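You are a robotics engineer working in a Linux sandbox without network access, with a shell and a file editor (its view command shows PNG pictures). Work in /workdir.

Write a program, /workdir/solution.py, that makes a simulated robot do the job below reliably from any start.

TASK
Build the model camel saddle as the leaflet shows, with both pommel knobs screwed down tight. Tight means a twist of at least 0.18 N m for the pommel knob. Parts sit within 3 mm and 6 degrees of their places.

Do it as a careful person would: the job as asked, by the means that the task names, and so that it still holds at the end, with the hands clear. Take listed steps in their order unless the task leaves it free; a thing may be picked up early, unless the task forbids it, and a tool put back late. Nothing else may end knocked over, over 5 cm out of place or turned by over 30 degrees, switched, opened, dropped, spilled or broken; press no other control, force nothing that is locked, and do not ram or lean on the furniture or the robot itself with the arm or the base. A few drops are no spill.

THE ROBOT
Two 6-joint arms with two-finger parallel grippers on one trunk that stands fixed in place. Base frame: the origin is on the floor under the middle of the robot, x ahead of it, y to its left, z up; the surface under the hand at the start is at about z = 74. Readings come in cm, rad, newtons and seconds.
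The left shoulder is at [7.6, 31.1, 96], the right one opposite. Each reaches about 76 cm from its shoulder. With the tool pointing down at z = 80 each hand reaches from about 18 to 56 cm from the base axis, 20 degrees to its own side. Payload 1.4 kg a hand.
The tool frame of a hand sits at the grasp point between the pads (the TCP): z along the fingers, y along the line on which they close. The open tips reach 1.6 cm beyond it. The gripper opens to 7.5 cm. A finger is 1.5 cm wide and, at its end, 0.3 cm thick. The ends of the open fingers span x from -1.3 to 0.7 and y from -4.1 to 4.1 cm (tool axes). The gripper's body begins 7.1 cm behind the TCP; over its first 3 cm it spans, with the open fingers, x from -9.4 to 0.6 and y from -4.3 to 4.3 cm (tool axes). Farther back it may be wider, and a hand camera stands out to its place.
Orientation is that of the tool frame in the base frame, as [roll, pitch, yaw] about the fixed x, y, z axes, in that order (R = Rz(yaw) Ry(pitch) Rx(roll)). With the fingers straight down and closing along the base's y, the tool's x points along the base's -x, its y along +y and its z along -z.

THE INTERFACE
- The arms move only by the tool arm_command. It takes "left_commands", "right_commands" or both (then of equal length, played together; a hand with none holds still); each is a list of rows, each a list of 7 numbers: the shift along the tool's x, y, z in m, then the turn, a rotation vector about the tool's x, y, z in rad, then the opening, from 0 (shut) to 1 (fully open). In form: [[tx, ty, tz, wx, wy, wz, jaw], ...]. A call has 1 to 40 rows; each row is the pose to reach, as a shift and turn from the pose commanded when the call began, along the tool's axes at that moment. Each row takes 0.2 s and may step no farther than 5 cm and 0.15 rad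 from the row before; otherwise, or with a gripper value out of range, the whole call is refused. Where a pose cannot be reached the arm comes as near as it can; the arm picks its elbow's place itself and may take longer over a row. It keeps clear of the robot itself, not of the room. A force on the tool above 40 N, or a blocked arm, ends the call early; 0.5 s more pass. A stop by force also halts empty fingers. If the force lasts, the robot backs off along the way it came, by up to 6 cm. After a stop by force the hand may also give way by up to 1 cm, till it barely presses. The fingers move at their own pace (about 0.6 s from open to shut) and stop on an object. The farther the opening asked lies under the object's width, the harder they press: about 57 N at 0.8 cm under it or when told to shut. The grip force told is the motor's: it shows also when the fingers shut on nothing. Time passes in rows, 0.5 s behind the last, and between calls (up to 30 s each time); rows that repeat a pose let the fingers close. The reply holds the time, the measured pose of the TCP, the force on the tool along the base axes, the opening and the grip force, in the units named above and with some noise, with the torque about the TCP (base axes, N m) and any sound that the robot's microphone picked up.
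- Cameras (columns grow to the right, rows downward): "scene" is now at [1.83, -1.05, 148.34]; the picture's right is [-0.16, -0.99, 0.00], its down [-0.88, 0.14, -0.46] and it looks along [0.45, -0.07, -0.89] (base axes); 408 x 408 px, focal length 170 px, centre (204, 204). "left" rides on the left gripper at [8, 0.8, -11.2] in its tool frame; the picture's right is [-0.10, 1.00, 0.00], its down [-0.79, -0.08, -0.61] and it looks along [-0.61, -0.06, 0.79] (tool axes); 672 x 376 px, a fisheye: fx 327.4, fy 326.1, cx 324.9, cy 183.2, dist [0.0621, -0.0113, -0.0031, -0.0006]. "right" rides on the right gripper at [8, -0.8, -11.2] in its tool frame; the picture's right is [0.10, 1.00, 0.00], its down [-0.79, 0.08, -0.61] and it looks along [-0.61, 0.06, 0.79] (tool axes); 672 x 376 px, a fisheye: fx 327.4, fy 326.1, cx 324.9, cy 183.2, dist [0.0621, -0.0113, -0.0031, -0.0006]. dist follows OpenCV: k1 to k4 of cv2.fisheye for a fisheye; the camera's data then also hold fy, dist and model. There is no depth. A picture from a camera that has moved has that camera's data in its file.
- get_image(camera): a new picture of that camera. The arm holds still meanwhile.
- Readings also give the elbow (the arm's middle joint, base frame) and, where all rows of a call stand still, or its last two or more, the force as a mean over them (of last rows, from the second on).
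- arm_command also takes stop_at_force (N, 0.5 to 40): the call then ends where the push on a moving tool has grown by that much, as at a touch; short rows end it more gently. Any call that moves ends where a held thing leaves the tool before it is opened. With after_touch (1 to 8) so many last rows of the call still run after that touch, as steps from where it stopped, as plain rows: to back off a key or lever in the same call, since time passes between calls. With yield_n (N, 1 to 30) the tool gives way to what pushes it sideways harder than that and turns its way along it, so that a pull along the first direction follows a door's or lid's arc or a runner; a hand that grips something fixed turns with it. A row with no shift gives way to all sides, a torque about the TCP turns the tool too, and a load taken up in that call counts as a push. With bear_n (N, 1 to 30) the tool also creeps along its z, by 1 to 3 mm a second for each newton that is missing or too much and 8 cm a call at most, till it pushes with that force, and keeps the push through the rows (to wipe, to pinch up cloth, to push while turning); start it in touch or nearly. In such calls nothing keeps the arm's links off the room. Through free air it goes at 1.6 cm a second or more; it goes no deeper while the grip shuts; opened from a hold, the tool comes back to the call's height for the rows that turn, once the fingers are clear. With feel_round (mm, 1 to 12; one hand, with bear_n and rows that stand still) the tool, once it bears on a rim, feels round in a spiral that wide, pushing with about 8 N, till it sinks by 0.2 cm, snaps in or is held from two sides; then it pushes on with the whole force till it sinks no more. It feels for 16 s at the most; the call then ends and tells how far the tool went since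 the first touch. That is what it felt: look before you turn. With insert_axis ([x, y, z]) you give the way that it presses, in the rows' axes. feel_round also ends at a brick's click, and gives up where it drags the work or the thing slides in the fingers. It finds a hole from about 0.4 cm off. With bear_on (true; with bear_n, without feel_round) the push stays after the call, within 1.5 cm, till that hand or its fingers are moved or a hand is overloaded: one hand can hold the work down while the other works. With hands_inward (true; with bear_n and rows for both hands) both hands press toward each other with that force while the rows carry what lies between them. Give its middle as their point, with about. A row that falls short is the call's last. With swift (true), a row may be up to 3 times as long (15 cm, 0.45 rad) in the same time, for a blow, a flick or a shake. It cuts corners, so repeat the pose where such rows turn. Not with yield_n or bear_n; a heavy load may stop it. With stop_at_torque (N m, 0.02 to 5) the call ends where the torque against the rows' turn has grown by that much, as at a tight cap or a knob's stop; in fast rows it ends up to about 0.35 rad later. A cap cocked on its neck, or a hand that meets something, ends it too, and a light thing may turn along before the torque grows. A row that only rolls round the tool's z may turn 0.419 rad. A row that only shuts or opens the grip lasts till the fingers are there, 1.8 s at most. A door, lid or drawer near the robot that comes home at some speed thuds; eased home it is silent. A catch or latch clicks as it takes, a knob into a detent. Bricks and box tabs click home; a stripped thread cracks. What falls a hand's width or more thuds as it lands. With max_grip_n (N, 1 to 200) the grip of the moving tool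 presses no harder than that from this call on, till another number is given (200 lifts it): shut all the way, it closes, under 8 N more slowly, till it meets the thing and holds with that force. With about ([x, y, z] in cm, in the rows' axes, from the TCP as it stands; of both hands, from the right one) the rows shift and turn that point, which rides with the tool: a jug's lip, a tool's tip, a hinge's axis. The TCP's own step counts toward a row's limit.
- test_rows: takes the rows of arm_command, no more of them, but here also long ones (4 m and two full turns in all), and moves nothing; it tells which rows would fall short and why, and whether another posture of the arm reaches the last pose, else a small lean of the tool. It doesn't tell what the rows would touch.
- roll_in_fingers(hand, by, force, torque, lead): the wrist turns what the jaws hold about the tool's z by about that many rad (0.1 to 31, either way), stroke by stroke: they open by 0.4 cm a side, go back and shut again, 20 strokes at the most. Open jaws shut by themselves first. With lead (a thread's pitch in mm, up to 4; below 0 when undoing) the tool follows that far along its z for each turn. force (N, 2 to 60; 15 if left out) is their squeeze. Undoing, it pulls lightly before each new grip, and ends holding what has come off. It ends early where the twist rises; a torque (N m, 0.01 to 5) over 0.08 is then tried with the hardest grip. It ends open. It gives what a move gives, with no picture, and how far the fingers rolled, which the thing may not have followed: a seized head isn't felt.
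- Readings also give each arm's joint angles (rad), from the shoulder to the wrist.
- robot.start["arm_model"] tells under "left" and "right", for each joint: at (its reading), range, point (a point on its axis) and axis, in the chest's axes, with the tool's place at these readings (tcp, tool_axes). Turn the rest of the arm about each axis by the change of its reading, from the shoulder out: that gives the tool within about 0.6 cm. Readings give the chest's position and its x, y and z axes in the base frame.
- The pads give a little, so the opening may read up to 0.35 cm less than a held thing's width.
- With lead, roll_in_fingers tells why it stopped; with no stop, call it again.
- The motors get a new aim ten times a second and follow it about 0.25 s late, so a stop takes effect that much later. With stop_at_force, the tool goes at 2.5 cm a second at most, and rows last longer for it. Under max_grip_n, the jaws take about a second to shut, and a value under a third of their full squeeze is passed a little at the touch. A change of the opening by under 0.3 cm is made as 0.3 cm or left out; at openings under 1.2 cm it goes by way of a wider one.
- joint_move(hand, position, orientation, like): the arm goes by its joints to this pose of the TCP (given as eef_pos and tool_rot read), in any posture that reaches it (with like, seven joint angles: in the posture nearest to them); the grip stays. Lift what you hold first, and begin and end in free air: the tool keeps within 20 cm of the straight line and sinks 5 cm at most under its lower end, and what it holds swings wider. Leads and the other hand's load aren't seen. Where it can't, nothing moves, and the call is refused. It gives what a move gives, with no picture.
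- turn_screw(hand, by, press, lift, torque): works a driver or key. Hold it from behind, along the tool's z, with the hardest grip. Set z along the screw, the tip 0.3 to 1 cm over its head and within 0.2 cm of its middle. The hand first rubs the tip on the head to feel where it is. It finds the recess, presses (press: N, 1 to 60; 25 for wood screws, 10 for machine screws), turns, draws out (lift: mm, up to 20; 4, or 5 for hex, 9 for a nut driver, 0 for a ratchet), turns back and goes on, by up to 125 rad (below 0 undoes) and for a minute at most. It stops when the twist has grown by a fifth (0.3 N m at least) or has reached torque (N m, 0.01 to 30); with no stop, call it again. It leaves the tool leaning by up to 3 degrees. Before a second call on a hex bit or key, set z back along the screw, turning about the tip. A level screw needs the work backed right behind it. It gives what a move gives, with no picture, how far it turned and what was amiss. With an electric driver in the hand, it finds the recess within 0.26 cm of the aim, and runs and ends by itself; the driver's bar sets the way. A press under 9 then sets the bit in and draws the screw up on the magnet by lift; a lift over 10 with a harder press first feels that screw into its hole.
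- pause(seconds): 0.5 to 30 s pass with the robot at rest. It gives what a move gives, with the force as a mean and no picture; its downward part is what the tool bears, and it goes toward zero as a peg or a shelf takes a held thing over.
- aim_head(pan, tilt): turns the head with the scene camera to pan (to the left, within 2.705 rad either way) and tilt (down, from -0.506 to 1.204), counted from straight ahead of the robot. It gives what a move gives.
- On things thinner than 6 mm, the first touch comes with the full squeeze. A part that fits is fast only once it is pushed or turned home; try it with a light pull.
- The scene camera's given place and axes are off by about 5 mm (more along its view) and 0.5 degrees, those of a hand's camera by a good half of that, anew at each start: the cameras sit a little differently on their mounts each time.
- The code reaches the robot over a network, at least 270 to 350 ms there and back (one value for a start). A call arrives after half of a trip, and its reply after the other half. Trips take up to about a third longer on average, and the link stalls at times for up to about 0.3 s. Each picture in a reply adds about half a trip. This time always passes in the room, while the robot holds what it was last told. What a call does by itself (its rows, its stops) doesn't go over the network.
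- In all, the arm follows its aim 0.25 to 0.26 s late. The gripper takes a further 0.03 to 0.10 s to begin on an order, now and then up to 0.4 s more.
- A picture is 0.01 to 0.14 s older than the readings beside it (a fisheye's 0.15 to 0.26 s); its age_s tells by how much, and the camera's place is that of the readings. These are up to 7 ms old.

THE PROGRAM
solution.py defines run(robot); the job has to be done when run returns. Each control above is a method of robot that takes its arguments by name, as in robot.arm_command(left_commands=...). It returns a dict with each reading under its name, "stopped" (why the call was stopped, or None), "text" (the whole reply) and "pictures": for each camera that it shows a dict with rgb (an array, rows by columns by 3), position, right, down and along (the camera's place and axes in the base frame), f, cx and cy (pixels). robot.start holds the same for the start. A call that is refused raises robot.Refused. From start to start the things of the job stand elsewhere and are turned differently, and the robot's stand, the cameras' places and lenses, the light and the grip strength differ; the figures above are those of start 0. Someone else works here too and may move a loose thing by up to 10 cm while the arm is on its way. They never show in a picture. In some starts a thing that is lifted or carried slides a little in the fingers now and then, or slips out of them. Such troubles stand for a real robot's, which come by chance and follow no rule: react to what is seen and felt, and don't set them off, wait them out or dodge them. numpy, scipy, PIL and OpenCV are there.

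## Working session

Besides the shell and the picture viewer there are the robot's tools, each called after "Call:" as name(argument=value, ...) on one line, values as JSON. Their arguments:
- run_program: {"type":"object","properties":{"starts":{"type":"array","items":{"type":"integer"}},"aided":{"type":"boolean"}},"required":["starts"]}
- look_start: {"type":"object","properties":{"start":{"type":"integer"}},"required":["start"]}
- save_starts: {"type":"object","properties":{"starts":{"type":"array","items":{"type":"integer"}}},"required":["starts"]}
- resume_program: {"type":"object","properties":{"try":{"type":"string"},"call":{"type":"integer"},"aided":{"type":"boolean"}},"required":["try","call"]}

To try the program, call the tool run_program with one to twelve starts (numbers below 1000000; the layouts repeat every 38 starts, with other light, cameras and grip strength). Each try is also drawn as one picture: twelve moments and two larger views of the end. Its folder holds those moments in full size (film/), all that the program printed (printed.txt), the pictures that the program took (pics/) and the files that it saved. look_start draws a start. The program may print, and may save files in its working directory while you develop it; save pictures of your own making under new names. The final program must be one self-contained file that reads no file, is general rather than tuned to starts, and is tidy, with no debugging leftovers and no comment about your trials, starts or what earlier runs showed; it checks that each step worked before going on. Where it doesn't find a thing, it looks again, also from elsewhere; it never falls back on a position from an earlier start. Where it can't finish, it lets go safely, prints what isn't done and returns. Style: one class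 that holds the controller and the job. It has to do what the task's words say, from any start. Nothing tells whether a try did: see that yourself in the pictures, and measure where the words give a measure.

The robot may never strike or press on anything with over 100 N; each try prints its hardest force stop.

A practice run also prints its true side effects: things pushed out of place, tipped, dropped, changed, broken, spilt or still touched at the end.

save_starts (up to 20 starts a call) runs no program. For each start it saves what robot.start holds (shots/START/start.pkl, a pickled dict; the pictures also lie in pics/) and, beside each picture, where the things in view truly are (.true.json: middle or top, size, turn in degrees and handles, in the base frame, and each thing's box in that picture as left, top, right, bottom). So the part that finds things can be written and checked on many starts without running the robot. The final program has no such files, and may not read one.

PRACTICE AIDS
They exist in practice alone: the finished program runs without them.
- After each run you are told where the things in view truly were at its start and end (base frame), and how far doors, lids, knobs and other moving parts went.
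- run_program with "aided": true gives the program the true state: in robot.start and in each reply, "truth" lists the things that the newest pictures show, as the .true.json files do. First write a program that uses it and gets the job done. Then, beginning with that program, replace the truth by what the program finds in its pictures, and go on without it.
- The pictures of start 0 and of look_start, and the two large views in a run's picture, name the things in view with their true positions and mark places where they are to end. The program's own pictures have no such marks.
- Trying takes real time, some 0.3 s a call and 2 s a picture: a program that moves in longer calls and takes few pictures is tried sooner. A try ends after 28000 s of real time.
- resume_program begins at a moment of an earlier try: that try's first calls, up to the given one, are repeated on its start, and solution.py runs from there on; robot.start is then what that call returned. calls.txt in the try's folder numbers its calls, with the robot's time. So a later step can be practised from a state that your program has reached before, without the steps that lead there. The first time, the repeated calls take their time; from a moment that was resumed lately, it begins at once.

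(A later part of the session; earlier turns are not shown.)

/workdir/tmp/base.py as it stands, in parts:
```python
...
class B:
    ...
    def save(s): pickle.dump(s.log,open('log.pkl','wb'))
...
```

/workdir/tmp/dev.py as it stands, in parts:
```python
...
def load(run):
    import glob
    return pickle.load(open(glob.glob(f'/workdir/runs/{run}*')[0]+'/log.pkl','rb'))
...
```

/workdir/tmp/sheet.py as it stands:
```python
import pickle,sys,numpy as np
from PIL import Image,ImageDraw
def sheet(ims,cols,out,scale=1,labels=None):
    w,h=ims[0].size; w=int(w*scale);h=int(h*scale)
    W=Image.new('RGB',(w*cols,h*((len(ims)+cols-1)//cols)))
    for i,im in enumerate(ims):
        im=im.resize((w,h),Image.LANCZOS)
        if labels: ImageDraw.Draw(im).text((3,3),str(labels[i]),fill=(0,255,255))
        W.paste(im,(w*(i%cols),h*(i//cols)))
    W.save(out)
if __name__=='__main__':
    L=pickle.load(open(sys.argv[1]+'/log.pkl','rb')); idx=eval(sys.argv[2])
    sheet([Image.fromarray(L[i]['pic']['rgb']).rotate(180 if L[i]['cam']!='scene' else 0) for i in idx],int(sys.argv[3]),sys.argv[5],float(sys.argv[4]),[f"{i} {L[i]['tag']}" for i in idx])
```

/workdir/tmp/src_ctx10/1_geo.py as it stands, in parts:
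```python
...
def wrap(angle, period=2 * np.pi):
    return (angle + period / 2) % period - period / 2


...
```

View /workdir/runs/037_start608/film.png

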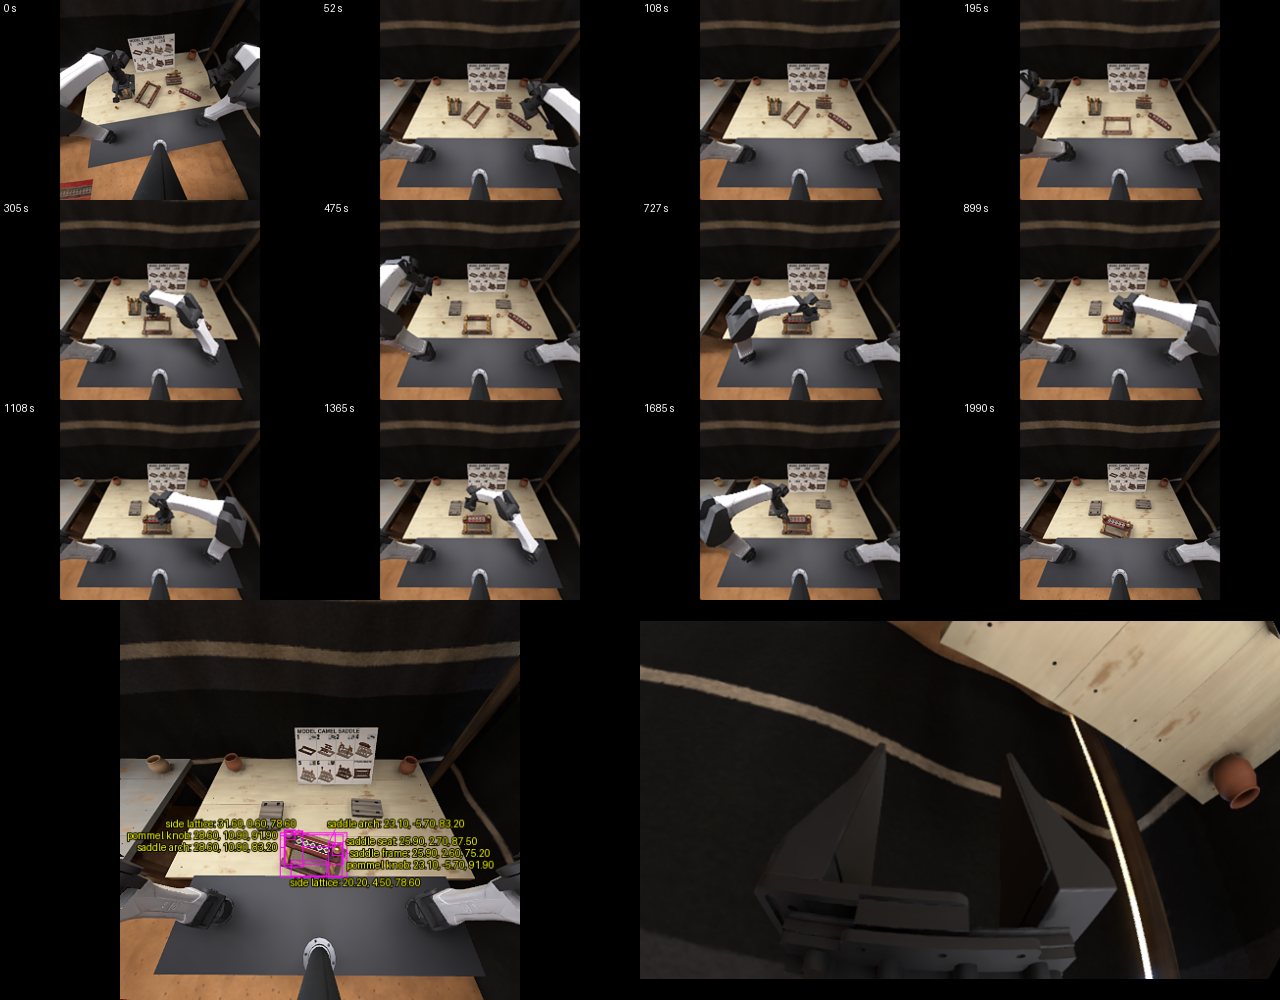

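```bash
cd /workdir; cp solution.py tmp/solution_037.py; ls runs/037_start608 runs/037_start616/pics | head -70; tail -12 runs/037_start608/calls.txt | cut -c1-260; sed -n 1,30p tmp/dev.py; df -h . | tail -1
```

```text
runs/037_start608:
calls.txt
film
film.png
pics
printed.txt
solution.py

runs/037_start616/pics:
000_left.json
000_left.png
000_right.json
000_right.png
000_scene.json
000_scene.png
005_scene.json
005_scene.png
009_left.json
009_left.png
011_left.json
011_left.png
015_left.json
015_left.png
023_right.json
023_right.png
028_right.json
028_right.png
033_right.json
033_right.png
038_right.json
038_right.png
043_right.json
043_right.png
048_right.json
048_right.png
053_right.json
053_right.png
058_right.json
058_right.png
063_right.json
063_right.png
920 1968.0 s arm_command
921 1968.4 s get_image
922 1970.8 s arm_command
923 1973.6 s arm_command
924 1975.0 s pause
925 1976.3 s pause
926 1977.7 s pause
927 1979.6 s arm_command
928 1981.1 s arm_command
929 1983.4 s arm_command
930 1988.4 s arm_command
931 1989.7 s arm_command
import pickle,sys,time,json
from PIL import Image
import glob
for f in sorted(glob.glob('/workdir/src/[1-7]_*.py')): exec(compile(open(f).read(),f,'exec'))
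sys.path.insert(0,'/workdir/tmp')
from sheet import sheet
np.set_printoptions(precision=2,suppress=True,linewidth=200)
def load(run):
    import glob
    return pickle.load(open(glob.glob(f'/workdir/runs/{run}*')[0]+'/log.pkl','rb'))
def overlay(view,bodies,scale=2,crop=None,others=(),pad=20):
    im=cv2.resize(view.rgb,None,fx=scale,fy=scale,interpolation=cv2.INTER_CUBIC);allp=[]
    for i,(f,T) in enumerate(bodies):
        e=visible_edges(view,f,T,[b for j,b in enumerate(bodies) if j!=i]+list(others),most=5000)
        for p,s in zip(e.pixels,e.sign):
            q=(p+.5)*scale-.5
            cv2.circle(im,(int(q[0]*16),int(q[1]*16)),14,(0,255,0) if s else (0,200,255),-1,cv2.LINE_AA,4)
        allp.append(e.pixels)
    im=Image.fromarray(im)
    if crop:
        a=np.vstack(allp)
        if len(a):
            c=(a.min(0)+a.max(0))/2*scale; im=im.crop((int(c[0]-crop[0]/2),int(c[1]-crop[1]/2),int(c[0]-crop[0]/2)+crop[0],int(c[1]-crop[1]/2)+crop[1]))
    return im.rotate(180) if view.bend is not None else im
def truthT(t): return pose([t['centre'][0],t['centre'][1],t['foot_top_z'][0]],rz(rad(t['yaw'])))
def toolT(rd,h): return pose(rd[h+'_eef_pos'],Rotation.from_euler('xyz',rd[h+'_tool_rot']).as_matrix())
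def zoom(view,u0,v0,w,h,scale):
    # crop of the raw (unrotated) picture with a pixel grid
    im=cv2.resize(view.rgb[v0:v0+h,u0:u0+w],None,fx=scale,fy=scale,interpolation=cv2.INTER_CUBIC)
    im=(255*(im/255.)**.7).astype(np.uint8)
/dev/vda        252G  9.8G   72G  13% /
```

```bash
cd /workdir && cat tmp/v2.py; ls tmp/*.py | tr '\n' ' '; sed -n 30,60p tmp/dev.py; cat tmp/replay.py; cat > tmp/tight.py <<'E'
exec(open('tmp/dev.py').read())
import re
for d in sorted(glob.glob('runs/03[136]_*')):
    try: L=pickle.load(open(d+'/log.pkl','rb'))
    except Exception as x: continue
    N=[(int(m[1]),[float(x) for x in m[2].split()]) for m in re.finditer(r'\[(\d+)\]   stroke \[(.*?)\]',open(d+'/notes.txt').read())]
    Y=[(e['n'],t['yaw']) for e in L if e['what']=='pic' for t in e['truth'] or [] if t['name']=='saddle frame']
    o=''
    for n,(a,t) in N:
        f=[e['force'][2] for e in L if e['what']=='send' and e['n']<=n][-1]
        y0=[y for k,y in Y if k<=n][-1]; y1=([y for k,y in Y if k>n]+[y0])[0]
        o+=f' | {a:.1f} t{t:.2f} F{f:.0f} d{wrap(y1-y0,360):.0f}'
    print(d[-3:],o)
E
python3 tmp/tight.py
python3 - <<'E'
from PIL import Image
fs=['009_left','023_right','028_right','038_right']
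im=Image.new('RGB',(1344,752))
for i,f in enumerate(fs): im.paste(Image.open(f'/workdir/runs/037_start616/pics/{f}.png'),(i%2*672,i//2*376))
im.save('/workdir/pics/c616.png')
E
```

```text
VERBOSE = 2
tmp/aid.py tmp/aided.py tmp/ba.py tmp/ba2.py tmp/base.py tmp/base2.py tmp/build.py tmp/cams.py tmp/col.py tmp/data.py tmp/dead.py tmp/dev.py tmp/devjob.py tmp/dia.py tmp/drop.py tmp/e1.py tmp/ed.py tmp/exp.py tmp/exp2.py tmp/exp3.py tmp/fing.py tmp/ft.py tmp/ft2.py tmp/ft3.py tmp/hold2.py tmp/hold3.py tmp/hold4.py tmp/holdtest.py tmp/job.py tmp/k504.py tmp/kfit.py tmp/kin.py tmp/kn.py tmp/lat2.py tmp/lay.py tmp/lay2.py tmp/lay3.py tmp/loose.py tmp/low.py tmp/mklay.py tmp/mkstate.py tmp/models0.py tmp/noway.py tmp/params.py tmp/pol.py tmp/probe.py tmp/pull.py tmp/q1.py tmp/q2.py tmp/q3.py tmp/q4.py tmp/replay.py tmp/rests.py tmp/rests2.py tmp/round1.py tmp/round2.py tmp/round3.py tmp/rstat.py tmp/seatfit.py tmp/seatfit2.py tmp/seatfit3.py tmp/seatfit4.py tmp/sends.py tmp/sheet.py tmp/sim.py tmp/simfall.py tmp/slide.py tmp/solution_037.py tmp/state.py tmp/t.py tmp/tab.py tmp/tries.py tmp/up.py tmp/v1.py tmp/v2.py     im=(255*(im/255.)**.7).astype(np.uint8)
    for u in range((u0//20+1)*20,u0+w,20):
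        x=int((u-u0+.5)*scale);cv2.line(im,(x,0),(x,8),(0,255,255));cv2.putText(im,str(u),(x-12,20),0,.4,(0,255,255))
        for v in range((v0//20+1)*20,v0+h,20): cv2.circle(im,(x,int((v-v0+.5)*scale)),1,(0,255,255),-1)
    for v in range((v0//20+1)*20,v0+h,20):
        y=int((v-v0+.5)*scale);cv2.line(im,(0,y),(8,y),(0,255,255));cv2.putText(im,str(v),(10,y+4),0,.4,(0,255,255))
    return Image.fromarray(im)
def crude_blind(v,h):
    pts=np.array([[0,0],[560,0],[572,90],[520,170],[442,242],[428,242],[436,80],[356,80],[356,50],[278,50],[278,226],[260,228],[148,86],[215,30],[215,0]])
    if h=='left': pts=np.array([[150,0],[117,86],[150,150],[257,244],[270,244],[256,92],[345,84],[345,46],[422,46],[424,230],[438,230],[558,88],[490,20],[490,0]])
    else: pts=pts[1:]
    m=np.zeros((376,672),np.uint8);cv2.fillPoly(m,[np.int32([671,375]-pts)],1)
    v.blind=cv2.dilate(m,np.ones((7,7),np.uint8))>0
def rectify(v,T,xs,ys,ppc=40):
    # picture on the plane z=0 of T
    X,Y=np.meshgrid(np.arange(xs[0],xs[1],1/ppc),np.arange(ys[1],ys[0],-1/ppc))
    px=project(v,apply(inv(v.T)@T,np.dstack([X,Y,0*X]))).astype(np.float32)
    im=cv2.remap(v.rgb,px,None,cv2.INTER_CUBIC);im=(255*(im/255.)**.65).astype(np.uint8)
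    for x in range(int(np.ceil(xs[0])),int(xs[1])+1):
        cv2.putText(im,str(x),(int((x-xs[0])*ppc)-4,12),0,.4,(0,255,255))
        for y in range(int(np.ceil(ys[0])),int(ys[1])+1): cv2.circle(im,(int((x-xs[0])*ppc),int((ys[1]-y)*ppc)),1,(0,255,255),-1)
    for y in range(int(np.ceil(ys[0])),int(ys[1])+1): cv2.putText(im,str(y),(2,int((ys[1]-y)*ppc)+4),0,.4,(0,255,255))
    return Image.fromarray(im)
KIND_DEV=1
exec(open('/workdir/tmp/devjob.py').read())
KIND={k.name:k for k in NAMES.values()}
def pics(folder):
    """picture log entries with views (stated camera pose)"""
    L=pickle.load(open(folder+'/log.pkl','rb'));P=[e for e in L if e['what']=='pic']
    files=[f for f in sorted(glob.glob(folder+'/pics/*.png'),key=lambda f:int(f.split('/')[-1].split('_')[0])) if not f.split('/')[-1].startswith('000')]
    assert len(files)>=len(P),(len(files),len(P))
exec(open('/workdir/tmp/dev.py').read())
import copy
START=pickle.load(open('/workdir/shots/0/start.pkl','rb'))
class Fake:
    class Refused(Exception): pass
    start=START
class Re(SaddleBuilder):
    def picture(s,c): return viewof(s.file)
def restore(e,table):
    s=Re(Fake());s.file=e['file'];s.table=table
    s.things=[Record(**dict(t,tag=object(),kind=KIND[t['kind']])) for t in e['things']]
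    for t in s.things: t.base=None if t.base is None else s.things[t.base]
    for a,d in zip(s.arms,e['arms']):
        vars(a).update(d);a.load=None if a.load is None else s.things[a.load]
    s.frame=next(t for t in s.things if t.kind is FRAME)
    return s,s.arms[e['cam']=='right']
def table_of(P):
    e=[p for p in P if p['cam']=='scene'][0];v=viewof(e['file'])
    v.blind=hidden_by_robot(v,[(s,np.array([1.2*s,0,1.7,1.2,0,0])) for s in (1,-1)]);return find_table(v)
def cases(folders,every=1):
    for d in folders:
        L,P=pics(d);tab=table_of(P);M={e['n'] for e in L if e['what']=='match'}
        for e in [e for e in P if e['n'] in M and e['cam']!='scene'][::every]: yield d,e,tab,L
def target(s,arm):
    tool=s.tool(arm)[:3,3]
    return min(s.standing(),key=lambda t:min(norm(apply(p.T,p.kind.form.cloud)-tool,axis=1).min() for p in s.group(t)))
def main(folders,out,every):
    R=[];rng=np.random.default_rng(0)
    for d,e,tab,L in cases(folders,every):
        for neg in (0,1):
            s,arm=restore(e,tab)
            if not s.standing(): continue
            t=target(s,arm);T0=t.T;v=s.hand_view(arm);C=v.T;t0=time.time()
            near=norm((t.T-s.tool(arm))[:2,3])<12
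            if neg:
                if not near or t.kind is FRAME and len(s.group(t))>1: continue
                s.shift(t,pose(rz(rng.uniform(0,7))@[rng.uniform(4,9),0,0])@t.T@pose(R=rz(rng.normal(0,.2))))
            s.match(v,s.standing(),*ARGS)
            if t.seen is False: t.doubt=1.;s.match(v,[t],*ARGS)
            R.append(dict(d=d,n=e['n'],neg=neg,near=near,kind=t.kind.name+str(len(s.group(t))),seen=t.seen,share=t.found.share,worst=t.found.worst,amount=t.found.amount,
                          moved=norm((t.T-T0)[:3,3]),cam=six(inv(C)@v.T),time=time.time()-t0,others=[(o.kind.name,o.found.share,o.found.worst,o.seen) for o in s.standing() if o is not t and o.seen is not None]))
    pickle.dump(R,open(out,'wb'))
ARGS=(2.5,) if 'search' in SaddleBuilder.match.__code__.co_varnames[:5] else ()
if __name__=='__main__':
    F=sorted(glob.glob('runs/'+sys.argv[1]));main(F,sys.argv[2],int(sys.argv[3]))
456  | 0.0 t0.00 F3 d0 | 4.1 t0.01 F3 d0 | 4.1 t0.03 F2 d0 | 4.1 t0.01 F4 d0 | 4.1 t-0.01 F3 d0 | 4.1 t-0.01 F2 d0 | 4.1 t-0.07 F2 d0 | 4.1 t0.00 F2 d0 | 4.1 t0.03 F3 d0 | 4.1 t-0.03 F3 d0 | 0.9 t0.28 F6 d0 | 0.1 t0.27 F4 d0 | 4.1 t0.00 F1 d0 | 4.1 t0.01 F0 d0 | 4.2 t-0.01 F1 d0 | 4.2 t0.01 F0 d0 | 4.2 t-0.01 F1 d0 | 4.2 t-0.01 F1 d0 | 4.1 t0.01 F-0 d0 | 4.1 t0.03 F-0 d0 | 4.1 t0.04 F-0 d0 | 0.9 t0.30 F7 d0 | 0.1 t0.35 F8 d0
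458  | 4.1 t-0.02 F2 d0 | 0.0 t0.00 F0 d0 | 4.0 t0.00 F3 d0 | 4.0 t0.01 F3 d0 | 4.0 t0.01 F2 d0 | 4.0 t-0.02 F2 d0 | 4.1 t0.01 F1 d0 | 4.1 t0.01 F3 d0 | 4.1 t0.02 F2 d0 | 4.1 t-0.01 F3 d0 | 1.3 t0.30 F6 d0 | 0.1 t0.32 F3 d0 | 4.3 t-0.03 F4 d0 | 4.3 t0.01 F2 d0 | 4.3 t0.02 F4 d0 | 4.2 t0.00 F3 d0 | 4.2 t0.00 F2 d0 | 4.2 t-0.02 F3 d0 | 4.2 t-0.02 F5 d0 | 4.2 t-0.04 F4 d0 | 4.2 t0.28 F9 d0 | 0.1 t0.28 F8 d0
459  | 4.1 t0.01 F3 d0 | 4.1 t0.04 F4 d0 | 4.1 t0.00 F0 d0 | 4.1 t-0.02 F4 d0 | 4.1 t0.04 F3 d0 | 4.1 t0.02 F4 d0 | 4.1 t0.00 F3 d0 | 4.1 t-0.05 F3 d0 | 4.1 t-0.02 F2 d0 | 1.0 t0.30 F8 d-1 | 0.1 t0.27 F5 d0 | 4.1 t0.02 F2 d0 | 4.1 t-0.01 F2 d1 | 4.1 t0.03 F3 d0 | 4.1 t-0.06 F2 d0 | 4.1 t0.00 F3 d0 | 4.1 t-0.03 F3 d0 | 4.1 t0.00 F2 d0 | 4.1 t0.02 F3 d0 | 4.1 t0.00 F1 d0 | 1.3 t0.35 F5 d-12 | 0.5 t0.30 F5 d0 | 0.4 t0.36 F6 d0
460  | 4.2 t-0.02 F2 d0 | 4.2 t0.00 F1 d0 | 4.2 t-0.02 F-0 d0 | 0.0 t0.00 F1 d0 | 4.1 t-0.01 F0 d0 | 4.1 t-0.01 F0 d0 | 4.1 t-0.03 F-0 d0 | 4.1 t-0.01 F0 d0 | 4.1 t-0.01 F1 d0 | 4.1 t0.02 F2 d0 | 0.6 t0.30 F7 d0 | 0.2 t0.34 F4 d0 | 4.1 t0.00 F1 d0 | 4.2 t0.02 F-0 d0 | 4.1 t0.00 F2 d0 | 4.1 t0.03 F3 d0 | 4.1 t0.00 F1 d0 | 4.1 t-0.01 F1 d0 | 4.1 t-0.01 F2 d0 | 4.2 t0.00 F1 d0 | 4.2 t0.02 F2 d0 | 0.6 t0.28 F7 d0 | 0.1 t0.29 F5 d0
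461 
462  | 4.1 t0.00 F2 d0 | 4.1 t0.02 F2 d0 | 4.1 t0.00 F2 d0 | 4.1 t-0.03 F0 d0 | 4.1 t-0.02 F0 d-1 | 4.1 t0.03 F-0 d1 | 4.1 t-0.01 F1 d-1 | 4.1 t0.03 F1 d0 | 4.1 t0.03 F0 d0 | 1.1 t0.32 F4 d0 | 0.1 t0.31 F2 d-2 | 4.2 t-0.01 F3 d0 | 4.2 t-0.02 F5 d0 | 4.2 t0.01 F1 d0 | 4.2 t-0.05 F4 d0 | 4.2 t0.02 F2 d0 | 4.2 t-0.05 F2 d1 | 4.3 t0.03 F0 d0 | 4.3 t-0.02 F3 d0 | 0.0 t0.00 F0 d0 | 4.2 t0.15 F6 d0 | 0.3 t0.33 F14 d0 | 0.1 t0.32 F11 d0
467  | 4.1 t-0.02 F2 d0 | 4.1 t-0.02 F2 d0 | 4.1 t-0.03 F5 d0 | 4.1 t-0.02 F2 d0 | 4.1 t-0.03 F3 d0 | 4.1 t-0.03 F0 d0 | 4.1 t0.01 F4 d0 | 4.1 t-0.02 F4 d0 | 4.1 t0.02 F4 d0 | 1.1 t0.30 F5 d-1 | 0.1 t0.35 F5 d0 | 4.2 t0.00 F5 d0 | 4.2 t0.00 F4 d0 | 4.2 t0.00 F3 d0 | 4.2 t0.00 F3 d0 | 4.2 t0.01 F3 d0 | 4.2 t0.01 F3 d0 | 4.2 t-0.01 F3 d0 | 4.1 t0.02 F3 d0 | 4.1 t0.08 F2 d0 | 0.4 t0.29 F3 d0 | 0.1 t0.32 F6 d0
472  | 4.1 t-0.04 F2 d0 | 0.0 t0.00 F0 d0 | 4.1 t-0.01 F2 d0 | 4.1 t-0.03 F2 d0 | 4.1 t-0.01 F3 d0 | 4.1 t-0.04 F2 d0 | 4.1 t-0.04 F1 d0 | 4.1 t0.00 F4 d0 | 4.1 t0.04 F1 d0 | 4.1 t0.00 F2 d0 | 1.0 t0.39 F4 d0 | 0.1 t0.35 F2 d-1 | 4.1 t0.05 F2 d0 | 4.0 t-0.03 F-0 d0 | 4.1 t-0.02 F3 d0 | 4.1 t-0.01 F3 d0 | 4.1 t0.00 F-0 d0 | 4.1 t0.00 F1 d0 | 4.0 t0.00 F1 d0 | 4.1 t0.01 F1 d0 | 4.1 t0.04 F1 d0 | 1.3 t0.32 F7 d-1 | 0.1 t0.29 F3 d0
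475  | 4.1 t0.00 F2 d0 | 4.1 t0.02 F2 d0 | 4.1 t0.00 F2 d0 | 4.1 t-0.04 F3 d0 | 4.1 t0.01 F3 d0 | 4.1 t-0.02 F3 d0 | 4.1 t0.00 F3 d0 | 4.1 t-0.01 F2 d0 | 4.1 t0.03 F4 d0 | 1.0 t0.26 F4 d0 | 0.1 t0.30 F4 d0 | 4.2 t-0.02 F3 d0 | 4.2 t0.02 F2 d0 | 4.2 t0.01 F2 d0 | 4.1 t-0.02 F2 d0 | 4.1 t-0.03 F4 d0 | 4.1 t0.01 F3 d0 | 4.1 t0.01 F2 d0 | 4.1 t0.01 F3 d0 | 4.1 t0.01 F2 d0 | 1.1 t0.31 F2 d-1 | 0.1 t0.38 F5 d0
478  | 4.1 t0.04 F5 d0 | 4.2 t0.02 F5 d0 | 4.2 t0.01 F4 d0 | 4.1 t-0.01 F3 d0 | 4.1 t-0.01 F2 d0 | 4.1 t-0.02 F3 d0 | 4.2 t-0.01 F4 d0 | 4.1 t0.00 F3 d0 | 4.1 t0.01 F3 d0 | 0.6 t0.26 F7 d0 | 0.2 t0.31 F4 d0 | 4.1 t-0.01 F1 d0 | 4.1 t-0.01 F2 d0 | 4.2 t-0.05 F1 d0 | 4.2 t-0.03 F2 d0 | 4.2 t-0.01 F3 d0 | 4.2 t0.03 F2 d0 | 4.2 t-0.01 F5 d0 | 4.2 t0.01 F2 d0 | 4.2 t0.02 F1 d-3 | 0.9 t0.28 F6 d0 | 0.2 t0.30 F8 d0
480  | 4.1 t0.01 F3 d0 | 4.1 t0.01 F2 d0 | 4.1 t0.01 F5 d0 | 4.1 t0.00 F2 d0 | 4.1 t0.01 F2 d0 | 4.1 t0.01 F3 d0 | 4.1 t0.01 F2 d0 | 4.1 t-0.01 F2 d0 | 4.1 t-0.01 F3 d0 | 1.1 t0.33 F6 d0 | 0.1 t0.26 F3 d-2 | 4.1 t0.00 F2 d0 | 4.1 t0.00 F1 d0 | 4.1 t0.01 F3 d0 | 4.1 t0.01 F1 d0 | 4.1 t0.00 F2 d0 | 4.1 t-0.01 F1 d0 | 4.1 t-0.04 F3 d0 | 4.1 t-0.05 F2 d0 | 4.1 t0.04 F2 d0 | 1.0 t0.28 F6 d0 | 0.1 t0.26 F4 d0
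482  | 4.1 t0.00 F3 d0 | 4.1 t-0.04 F3 d0 | 4.0 t0.03 F3 d0 | 4.0 t-0.01 F3 d0 | 4.0 t0.02 F2 d0 | 4.0 t0.00 F3 d0 | 4.0 t0.00 F1 d0 | 4.0 t0.00 F2 d0 | 4.0 t-0.01 F2 d0 | 1.7 t0.33 F6 d0 | 0.2 t0.36 F5 d0 | 4.2 t-0.01 F5 d0 | 4.2 t-0.01 F3 d0 | 4.2 t0.01 F5 d0 | 4.2 t-0.02 F3 d0 | 4.2 t-0.02 F6 d0 | 4.1 t0.00 F4 d0 | 4.1 t0.02 F2 d0 | 4.2 t-0.02 F5 d0 | 4.2 t0.18 F6 d0 | 0.2 t0.28 F10 d0 | 0.1 t0.28 F10 d0
495  | 4.1 t-0.01 F4 d0 | 4.1 t0.01 F4 d0 | 4.2 t-0.01 F4 d-1 | 4.2 t-0.01 F5 d0 | 4.2 t0.01 F6 d0 | 4.2 t0.03 F5 d0 | 4.2 t0.00 F5 d0 | 4.1 t0.00 F3 d0 | 4.2 t0.07 F4 d0 | 0.4 t0.29 F4 d0 | 0.1 t0.27 F1 d0 | 4.1 t-0.05 F1 d0 | 4.1 t-0.03 F2 d0 | 4.1 t-0.02 F2 d0 | 4.1 t0.01 F-0 d0 | 4.1 t-0.01 F3 d0 | 4.1 t0.03 F2 d0 | 4.2 t0.02 F3 d1 | 4.2 t-0.01 F6 d0 | 4.2 t0.04 F6 d0 | 0.8 t0.32 F10 d0 | 0.2 t0.44 F7 d0
499  | 4.1 t0.02 F4 d0 | 4.1 t0.00 F2 d0 | 4.1 t0.04 F1 d0 | 4.1 t0.01 F2 d0 | 4.1 t0.00 F2 d0 | 4.1 t0.00 F2 d0 | 4.1 t0.03 F2 d0 | 4.0 t0.01 F1 d0 | 4.1 t0.00 F2 d0 | 1.1 t0.28 F5 d0 | 0.1 t0.35 F3 d-1 | 1.2 t-0.02 F1 d0 | 1.2 t0.02 F0 d0 | 1.3 t0.00 F1 d0 | 1.3 t-0.02 F3 d0 | 1.2 t0.05 F-0 d0 | 1.2 t0.04 F0 d0 | 1.2 t-0.03 F3 d0 | 1.2 t-0.02 F-0 d0 | 1.2 t0.03 F-2 d0 | 1.2 t-0.02 F2 d0 | 1.2 t-0.03 F1 d0 | 1.2 t0.00 F1 d0 | 1.2 t-0.01 F4 d0 | 1.2 t0.00 F0 d0 | 1.2 t0.02 F-0 d0 | 1.2 t0.00 F1 d0 | 1.3 t0.02 F0 d0 | 1.3 t0.04 F0 d0 | 1.2 t0.00 F0 d0 | 1.2 t-0.03 F4 d0 | 1.2 t0.00 F1 d0 | 1.2 t0.04 F2 d0 | 1.2 t-0.02 F1 d0 | 1.3 t-0.03 F-1 d0 | 1.3 t0.01 F1 d0 | 1.3 t0.02 F2 d0 | 1.3 t-0.01 F1 d0 | 1.3 t0.03 F1 d0 | 1.3 t-0.02 F1 d0 | 1.3 t0.02 F-0 d0 | 1.3 t-0.02 F0 d0 | 0.6 t0.34 F3 d-1 | 0.1 t0.32 F4 d0
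501  | 4.1 t-0.01 F4 d0 | 4.1 t-0.01 F3 d0 | 1.9 t-0.02 F0 d0 | 2.0 t-0.02 F4 d0 | 4.1 t-0.01 F3 d0 | 2.0 t-0.01 F0 d0 | 2.0 t-0.02 F3 d0 | 4.1 t-0.02 F3 d0 | 4.1 t-0.04 F4 d0 | 2.0 t0.01 F1 d0 | 1.9 t0.03 F1 d0 | 4.0 t-0.04 F3 d0 | 1.9 t0.17 F2 d0 | 0.0 t0.00 F0 d0 | 0.5 t0.30 F4 d-14 | 0.1 t0.34 F3 d-2 | 4.0 t0.04 F-1 d0 | 4.0 t0.01 F2 d0 | 4.0 t0.02 F0 d0 | 4.0 t-0.04 F2 d0 | 4.1 t0.03 F1 d0 | 4.1 t-0.03 F1 d0 | 4.1 t0.00 F2 d0 | 4.1 t-0.01 F1 d0 | 4.1 t0.01 F2 d0 | 1.4 t0.31 F5 d0 | 0.3 t0.27 F6 d0
502  | 4.1 t0.02 F2 d0 | 4.1 t0.02 F3 d0 | 4.1 t0.00 F2 d0 | 4.1 t0.01 F2 d0 | 4.1 t-0.03 F0 d0 | 4.1 t-0.04 F-1 d0 | 4.2 t-0.04 F2 d0 | 4.1 t-0.01 F2 d0 | 4.1 t-0.03 F1 d0 | 1.0 t0.32 F7 d0 | 0.1 t0.35 F3 d0 | 4.1 t0.02 F1 d0 | 4.1 t-0.01 F1 d0 | 4.1 t-0.06 F0 d0 | 4.1 t-0.03 F1 d0 | 4.1 t-0.01 F1 d0 | 4.1 t-0.03 F-0 d0 | 4.1 t-0.03 F2 d0 | 4.1 t-0.02 F1 d0 | 4.1 t0.01 F2 d0 | 1.0 t0.29 F8 d-1 | 0.2 t0.29 F4 d0
503  | 1.3 t0.01 F3 d0 | 1.4 t0.04 F5 d0 | 1.4 t-0.02 F5 d-1 | 1.4 t-0.05 F2 d0 | 1.4 t-0.04 F4 d0 | 0.0 t0.00 F-0 d0 | 1.3 t0.02 F4 d0 | 1.3 t0.01 F3 d0 | 1.4 t-0.04 F2 d0 | 1.5 t-0.01 F3 d0 | 0.0 t0.00 F-0 d0 | 1.4 t0.01 F4 d0 | 1.4 t-0.02 F3 d0 | 1.4 t-0.03 F2 d0 | 1.4 t0.00 F5 d0 | 1.4 t-0.04 F4 d0 | 1.4 t0.02 F3 d0 | 1.4 t-0.05 F4 d0 | 1.4 t0.01 F4 d0 | 0.0 t0.00 F-0 d0 | 1.3 t-0.04 F3 d0 | 1.3 t0.00 F4 d0 | 1.4 t0.01 F4 d0 | 1.4 t0.01 F4 d0 | 1.4 t0.00 F5 d0 | 1.4 t-0.04 F2 d0 | 1.4 t0.01 F6 d0 | 1.4 t0.03 F4 d0 | 1.4 t0.04 F2 d0 | 1.4 t-0.01 F4 d0 | 1.3 t0.34 F6 d-2 | 0.3 t0.39 F4 d-1 | 4.1 t-0.02 F2 d0 | 4.1 t-0.01 F6 d0 | 4.1 t0.01 F3 d0 | 4.1 t-0.01 F3 d0 | 4.1 t0.00 F4 d0 | 4.1 t-0.01 F3 d0 | 4.1 t0.04 F3 d0 | 4.1 t-0.01 F4 d0 | 4.1 t-0.01 F3 d0 | 1.0 t0.29 F7 d-2 | 0.1 t0.29 F5 d0
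504  | 4.2 t0.01 F1 d0 | 4.2 t-0.02 F3 d0 | 4.1 t0.00 F4 d0 | 4.1 t0.04 F3 d0 | 4.1 t-0.02 F4 d0 | 4.1 t0.02 F3 d0 | 4.2 t0.01 F6 d0 | 4.2 t0.03 F4 d0 | 4.2 t0.03 F4 d0 | 0.6 t0.33 F7 d0 | 0.1 t0.36 F6 d0
506  | 4.1 t0.03 F2 d0 | 4.1 t0.00 F3 d0 | 4.2 t0.02 F2 d0 | 4.1 t-0.01 F2 d0 | 4.1 t0.02 F4 d0 | 4.1 t0.04 F3 d-1 | 4.1 t-0.01 F2 d0 | 4.1 t0.03 F2 d0 | 4.2 t0.05 F2 d0 | 0.9 t0.28 F5 d0 | 0.1 t0.29 F4 d0 | 4.1 t0.00 F2 d0 | 4.1 t-0.01 F5 d0 | 4.1 t0.01 F4 d0 | 4.1 t0.00 F4 d0 | 4.1 t0.02 F5 d0 | 4.1 t0.01 F2 d0 | 4.1 t-0.05 F5 d0 | 4.2 t0.00 F1 d0 | 4.2 t0.02 F1 d0 | 0.6 t0.29 F10 d0 | 0.1 t0.36 F5 d0
507  | 4.1 t0.00 F3 d0 | 0.0 t0.00 F0 d0 | 4.1 t-0.02 F-1 d0 | 4.1 t0.00 F1 d0 | 4.1 t0.04 F1 d0 | 4.1 t-0.03 F2 d0 | 4.1 t0.00 F1 d0 | 4.1 t0.03 F1 d0 | 4.1 t0.01 F0 d0 | 4.1 t0.04 F1 d0 | 1.1 t0.28 F5 d-1 | 0.1 t0.31 F8 d0 | 4.0 t0.05 F3 d0 | 4.1 t0.00 F4 d0 | 4.1 t0.00 F2 d0 | 4.1 t-0.03 F3 d0 | 4.1 t0.01 F3 d0 | 4.1 t0.00 F2 d0 | 4.1 t-0.06 F-0 d0 | 4.0 t-0.02 F3 d0 | 4.0 t0.00 F2 d0 | 1.2 t0.30 F0 d0 | 0.1 t0.27 F5 d0
508  | 4.1 t-0.02 F1 d-1 | 4.1 t-0.04 F3 d0 | 4.1 t0.00 F2 d0 | 4.1 t-0.01 F0 d0 | 4.1 t-0.04 F0 d0 | 4.1 t-0.01 F0 d0 | 4.1 t0.05 F-0 d0 | 4.1 t0.00 F1 d0 | 4.1 t-0.02 F2 d0 | 1.0 t0.31 F4 d0 | 0.1 t0.29 F-0 d0 | 4.1 t0.01 F1 d-1 | 4.1 t-0.03 F1 d0 | 4.1 t-0.02 F2 d0 | 4.1 t0.02 F4 d0 | 4.1 t0.03 F1 d0 | 4.1 t-0.05 F0 d0 | 4.1 t-0.01 F3 d0 | 4.1 t0.03 F-0 d0 | 4.1 t-0.05 F0 d0 | 1.0 t0.28 F3 d-7 | 0.2 t0.32 F7 d0
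509  | 0.0 t0.00 F7 d0 | 4.1 t-0.03 F1 d0 | 4.1 t-0.02 F1 d0 | 4.1 t-0.01 F1 d0 | 4.1 t-0.07 F1 d0 | 4.1 t0.02 F1 d0 | 4.1 t-0.03 F1 d0 | 4.1 t0.01 F2 d0 | 4.1 t0.00 F2 d0 | 4.0 t0.01 F0 d0 | 1.4 t0.31 F7 d0 | 0.1 t0.28 F4 d-1 | 4.1 t-0.02 F3 d0 | 4.1 t-0.03 F2 d0 | 4.1 t-0.01 F1 d0 | 4.1 t0.05 F3 d0 | 4.1 t0.01 F2 d0 | 4.1 t-0.05 F2 d0 | 4.1 t-0.01 F3 d0 | 4.1 t-0.02 F1 d0 | 4.1 t-0.03 F1 d0 | 1.4 t0.30 F4 d-17 | 1.1 t0.32 F4 d-39 | 0.5 t0.35 F9 d0 | 0.1 t0.39 F11 d0
514  | 4.1 t-0.01 F3 d0 | 4.1 t0.00 F2 d0 | 4.1 t0.04 F3 d0 | 4.1 t0.00 F2 d0 | 4.1 t0.01 F5 d0 | 4.1 t0.01 F3 d0 | 4.1 t0.00 F2 d0 | 4.1 t-0.01 F4 d0 | 4.1 t-0.03 F3 d0 | 1.0 t0.27 F6 d0 | 0.1 t0.28 F5 d0 | 4.2 t0.01 F4 d0 | 4.2 t-0.01 F5 d0 | 4.2 t-0.01 F6 d0 | 0.0 t0.00 F0 d0 | 4.1 t0.02 F4 d0 | 4.1 t0.01 F2 d0 | 4.1 t-0.02 F1 d0 | 4.2 t0.00 F3 d0 | 4.2 t0.03 F3 d0 | 4.2 t0.07 F3 d0 | 0.5 t0.40 F11 d-1 | 0.1 t0.40 F4 d0
522  | 4.1 t-0.02 F2 d0 | 4.1 t0.02 F3 d0 | 4.1 t0.01 F6 d0 | 4.1 t0.00 F2 d0 | 4.1 t0.00 F2 d0 | 4.1 t-0.03 F3 d0 | 4.2 t-0.06 F1 d0 | 4.1 t-0.05 F3 d0 | 4.1 t-0.03 F4 d0 | 1.1 t0.32 F4 d0 | 0.1 t0.30 F4 d-1 | 4.2 t-0.01 F5 d0 | 4.2 t0.05 F3 d0 | 4.2 t0.02 F4 d0 | 4.2 t0.03 F4 d0 | 0.0 t0.00 F1 d0 | 4.2 t0.01 F3 d0 | 4.1 t-0.02 F2 d0 | 4.1 t0.02 F3 d0 | 4.2 t0.00 F3 d0 | 4.2 t0.09 F2 d0 | 0.4 t0.31 F9 d0 | 0.1 t0.30 F8 d0
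504  | 4.1 t0.01 F3 d0 | 4.2 t-0.02 F4 d0 | 4.2 t-0.01 F6 d0 | 4.1 t-0.12 F4 d0 | 4.1 t-0.02 F4 d0 | 4.1 t-0.02 F6 d0 | 4.1 t0.00 F4 d0 | 4.1 t-0.04 F6 d0 | 4.1 t0.03 F1 d0 | 0.7 t0.30 F6 d0 | 0.1 t0.31 F4 d0 | 4.2 t-0.05 F3 d0 | 4.2 t0.01 F2 d1 | 4.2 t0.00 F5 d0 | 4.2 t-0.02 F2 d0 | 4.2 t0.00 F4 d0 | 4.2 t-0.01 F4 d0 | 4.1 t0.05 F4 d0 | 4.1 t0.04 F3 d0 | 4.1 t0.12 F5 d0 | 0.2 t0.34 F6 d0 | 0.2 t0.32 F7 d0
535  | 0.0 t0.00 F7 d0 | 4.1 t-0.03 F2 d0 | 4.1 t0.01 F3 d0 | 4.1 t0.02 F3 d0 | 4.1 t0.01 F4 d0 | 4.1 t0.01 F2 d0 | 4.1 t0.01 F3 d0 | 4.2 t0.03 F5 d0 | 4.2 t0.03 F4 d0 | 4.2 t0.04 F6 d0 | 0.8 t0.35 F6 d0 | 0.2 t0.39 F6 d0 | 4.1 t-0.03 F3 d0 | 4.1 t0.00 F3 d0 | 4.1 t0.01 F3 d0 | 4.1 t0.03 F3 d0 | 4.1 t-0.02 F2 d0 | 4.1 t-0.01 F3 d0 | 4.1 t-0.08 F3 d0 | 4.1 t0.00 F4 d0 | 0.0 t0.00 F1 d0 | 4.1 t0.00 F3 d0 | 1.0 t0.30 F5 d0 | 0.4 t0.37 F5 d0
549  | 4.2 t-0.04 F2 d0 | 4.2 t-0.02 F-0 d0 | 4.2 t-0.02 F2 d0 | 4.1 t0.00 F2 d0 | 4.1 t-0.03 F0 d0 | 4.1 t0.02 F2 d0 | 4.1 t-0.01 F2 d0 | 4.1 t-0.04 F0 d0 | 4.1 t0.02 F3 d0 | 0.7 t0.29 F8 d0 | 0.2 t0.32 F6 d0 | 4.3 t0.03 F3 d0 | 4.3 t0.02 F4 d0 | 4.3 t0.00 F2 d0 | 4.2 t-0.01 F2 d0 | 4.2 t-0.02 F2 d0 | 4.2 t-0.04 F2 d0 | 4.2 t-0.01 F2 d0 | 4.2 t-0.08 F2 d0 | 4.1 t0.35 F5 d-2 | 0.1 t0.35 F11 d0
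553  | 4.2 t0.02 F3 d0 | 4.2 t0.01 F0 d0 | 4.2 t-0.02 F0 d0 | 4.2 t-0.05 F3 d0 | 4.2 t0.02 F0 d0 | 4.2 t-0.02 F1 d0 | 4.2 t-0.01 F2 d0 | 4.2 t0.00 F0 d0 | 4.2 t0.14 F-0 d0 | 0.2 t0.30 F11 d0 | 0.1 t0.31 F7 d0 | 4.1 t-0.03 F4 d0
557  | 4.2 t-0.01 F1 d0 | 4.2 t0.04 F2 d0 | 4.2 t-0.01 F1 d0 | 4.2 t-0.01 F1 d-1 | 4.2 t-0.02 F2 d0 | 4.3 t0.00 F2 d0 | 4.3 t-0.02 F0 d0 | 4.3 t0.04 F1 d0 | 4.2 t0.31 F6 d0 | 0.1 t0.34 F9 d0 | 4.2 t-0.01 F2 d0 | 4.2 t-0.04 F-1 d0 | 4.2 t-0.01 F-0 d0 | 4.2 t0.01 F1 d0 | 4.2 t0.00 F0 d0 | 4.2 t-0.01 F2 d0 | 4.2 t-0.01 F-0 d0 | 4.2 t-0.02 F-1 d0 | 4.2 t0.11 F3 d0 | 0.3 t0.28 F12 d0 | 0.1 t0.34 F8 d0
561  | 4.1 t0.02 F-0 d0 | 4.1 t0.00 F2 d0 | 4.1 t0.02 F2 d0 | 4.1 t0.01 F1 d0 | 4.0 t-0.01 F2 d0 | 4.1 t0.02 F1 d0 | 4.1 t0.01 F2 d0 | 4.1 t0.02 F0 d0 | 4.1 t-0.01 F0 d0 | 1.2 t0.28 F2 d0 | 0.1 t0.34 F5 d0 | 4.2 t-0.03 F6 d0 | 4.2 t0.01 F3 d0 | 4.2 t-0.03 F3 d0 | 4.2 t0.00 F1 d0 | 4.2 t-0.02 F2 d0 | 4.2 t-0.04 F1 d0 | 4.2 t0.01 F3 d0 | 4.2 t-0.03 F4 d0 | 4.2 t0.16 F5 d0 | 0.1 t0.29 F8 d0 | 0.1 t0.30 F10 d0
563  | 4.2 t0.02 F4 d0 | 4.2 t-0.04 F4 d0 | 4.2 t0.03 F4 d0 | 4.2 t-0.02 F5 d0 | 4.2 t-0.01 F2 d0 | 4.2 t-0.01 F4 d0 | 4.2 t0.00 F5 d0 | 4.2 t-0.08 F6 d0 | 4.2 t0.15 F2 d0 | 0.4 t0.34 F9 d0 | 0.1 t0.32 F5 d0 | 4.1 t-0.01 F5 d0 | 4.1 t0.01 F3 d0 | 4.1 t0.02 F5 d0 | 4.0 t0.02 F4 d0 | 4.1 t0.03 F2 d0 | 4.1 t-0.01 F5 d0 | 4.1 t0.00 F4 d0 | 4.1 t0.03 F4 d0 | 4.1 t0.04 F4 d0 | 1.1 t0.27 F8 d-3 | 0.2 t0.27 F4 d0
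564  | 4.1 t-0.02 F3 d0 | 4.2 t0.00 F2 d0 | 4.2 t-0.04 F4 d0 | 4.2 t-0.03 F3 d0 | 4.2 t-0.02 F5 d0 | 4.2 t0.02 F1 d0 | 4.2 t-0.02 F1 d0 | 4.1 t-0.02 F4 d0 | 4.1 t0.09 F4 d0 | 0.4 t0.30 F8 d0 | 0.1 t0.38 F5 d0 | 1.4 t0.01 F1 d0 | 1.3 t0.01 F4 d0 | 4.1 t0.04 F2 d0 | 4.1 t0.01 F4 d0 | 4.1 t-0.02 F0 d0 | 4.1 t0.03 F2 d0 | 4.1 t0.01 F1 d-1 | 4.1 t-0.02 F2 d0 | 4.1 t-0.01 F3 d0 | 4.0 t0.02 F2 d0 | 2.9 t0.26 F1 d-3 | 0.3 t0.29 F7 d0
565  | 4.1 t-0.01 F-1 d0 | 4.1 t-0.01 F2 d0 | 4.1 t0.00 F0 d0 | 4.1 t-0.01 F0 d0 | 4.1 t-0.02 F0 d0 | 4.1 t0.01 F-0 d0 | 4.1 t0.02 F1 d0 | 4.2 t-0.01 F-0 d0 | 4.2 t-0.01 F0 d0 | 1.2 t0.29 F3 d-6 | 0.2 t0.30 F5 d0 | 4.2 t-0.01 F2 d0 | 0.0 t0.00 F1 d0 | 4.1 t0.00 F2 d0 | 4.1 t0.00 F2 d0 | 4.2 t0.00 F0 d0 | 4.2 t-0.01 F1 d1 | 4.2 t-0.03 F1 d0 | 4.2 t-0.05 F2 d0 | 4.1 t-0.01 F1 d0 | 4.1 t0.06 F2 d0 | 0.9 t0.32 F9 d-3 | 0.1 t0.32 F8 d0
566  | 4.1 t-0.01 F5 d0 | 4.1 t0.02 F5 d0 | 4.1 t0.01 F5 d0 | 4.1 t-0.03 F5 d0 | 4.0 t0.03 F3 d0 | 4.0 t0.00 F2 d0 | 4.0 t-0.01 F6 d0 | 4.0 t0.00 F4 d0 | 4.1 t0.05 F3 d0 | 1.4 t0.32 F7 d-1 | 0.1 t0.27 F2 d-2 | 4.2 t-0.05 F2 d0 | 4.2 t-0.03 F2 d0 | 4.2 t0.00 F2 d0 | 4.1 t0.04 F3 d0 | 4.2 t-0.01 F2 d0 | 4.2 t0.00 F1 d0 | 4.2 t0.01 F1 d0 | 4.2 t0.00 F2 d0 | 4.2 t0.11 F-0 d0 | 0.4 t0.35 F12 d0 | 0.1 t0.39 F7 d0
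567  | 4.2 t0.01 F5 d0 | 4.2 t0.01 F4 d0 | 4.2 t-0.02 F3 d-1 | 4.2 t-0.03 F2 d0 | 4.2 t0.00 F4 d0 | 4.2 t-0.04 F3 d0 | 4.2 t-0.02 F3 d0 | 4.2 t-0.04 F3 d0 | 4.2 t0.17 F2 d0 | 0.2 t0.28 F11 d0 | 0.1 t0.35 F7 d0 | 4.1 t-0.02 F6 d0 | 4.1 t0.00 F6 d0 | 4.1 t0.00 F5 d0 | 4.1 t-0.01 F6 d0 | 4.1 t-0.01 F3 d0 | 4.2 t-0.05 F4 d0 | 4.1 t-0.01 F4 d0 | 4.2 t-0.03 F4 d0 | 4.2 t-0.02 F4 d0 | 0.8 t0.30 F3 d-1 | 0.1 t0.38 F6 d0
568  | 4.1 t0.00 F5 d0 | 4.1 t0.05 F3 d0 | 4.1 t0.00 F1 d0 | 4.1 t-0.05 F2 d0 | 4.1 t0.02 F4 d0 | 4.1 t0.01 F2 d0 | 4.1 t0.04 F3 d0 | 4.1 t0.02 F4 d0 | 4.1 t0.02 F2 d0 | 1.2 t0.28 F6 d0 | 0.1 t0.30 F6 d-1 | 4.0 t0.00 F0 d0 | 4.1 t-0.03 F1 d0 | 4.1 t-0.02 F2 d0 | 4.1 t-0.01 F1 d0 | 4.1 t-0.02 F0 d0 | 4.1 t-0.01 F-0 d0 | 4.1 t-0.05 F1 d0 | 4.1 t0.03 F1 d0 | 4.1 t0.01 F0 d0 | 1.3 t0.32 F4 d-7 | 0.1 t0.27 F3 d0
```

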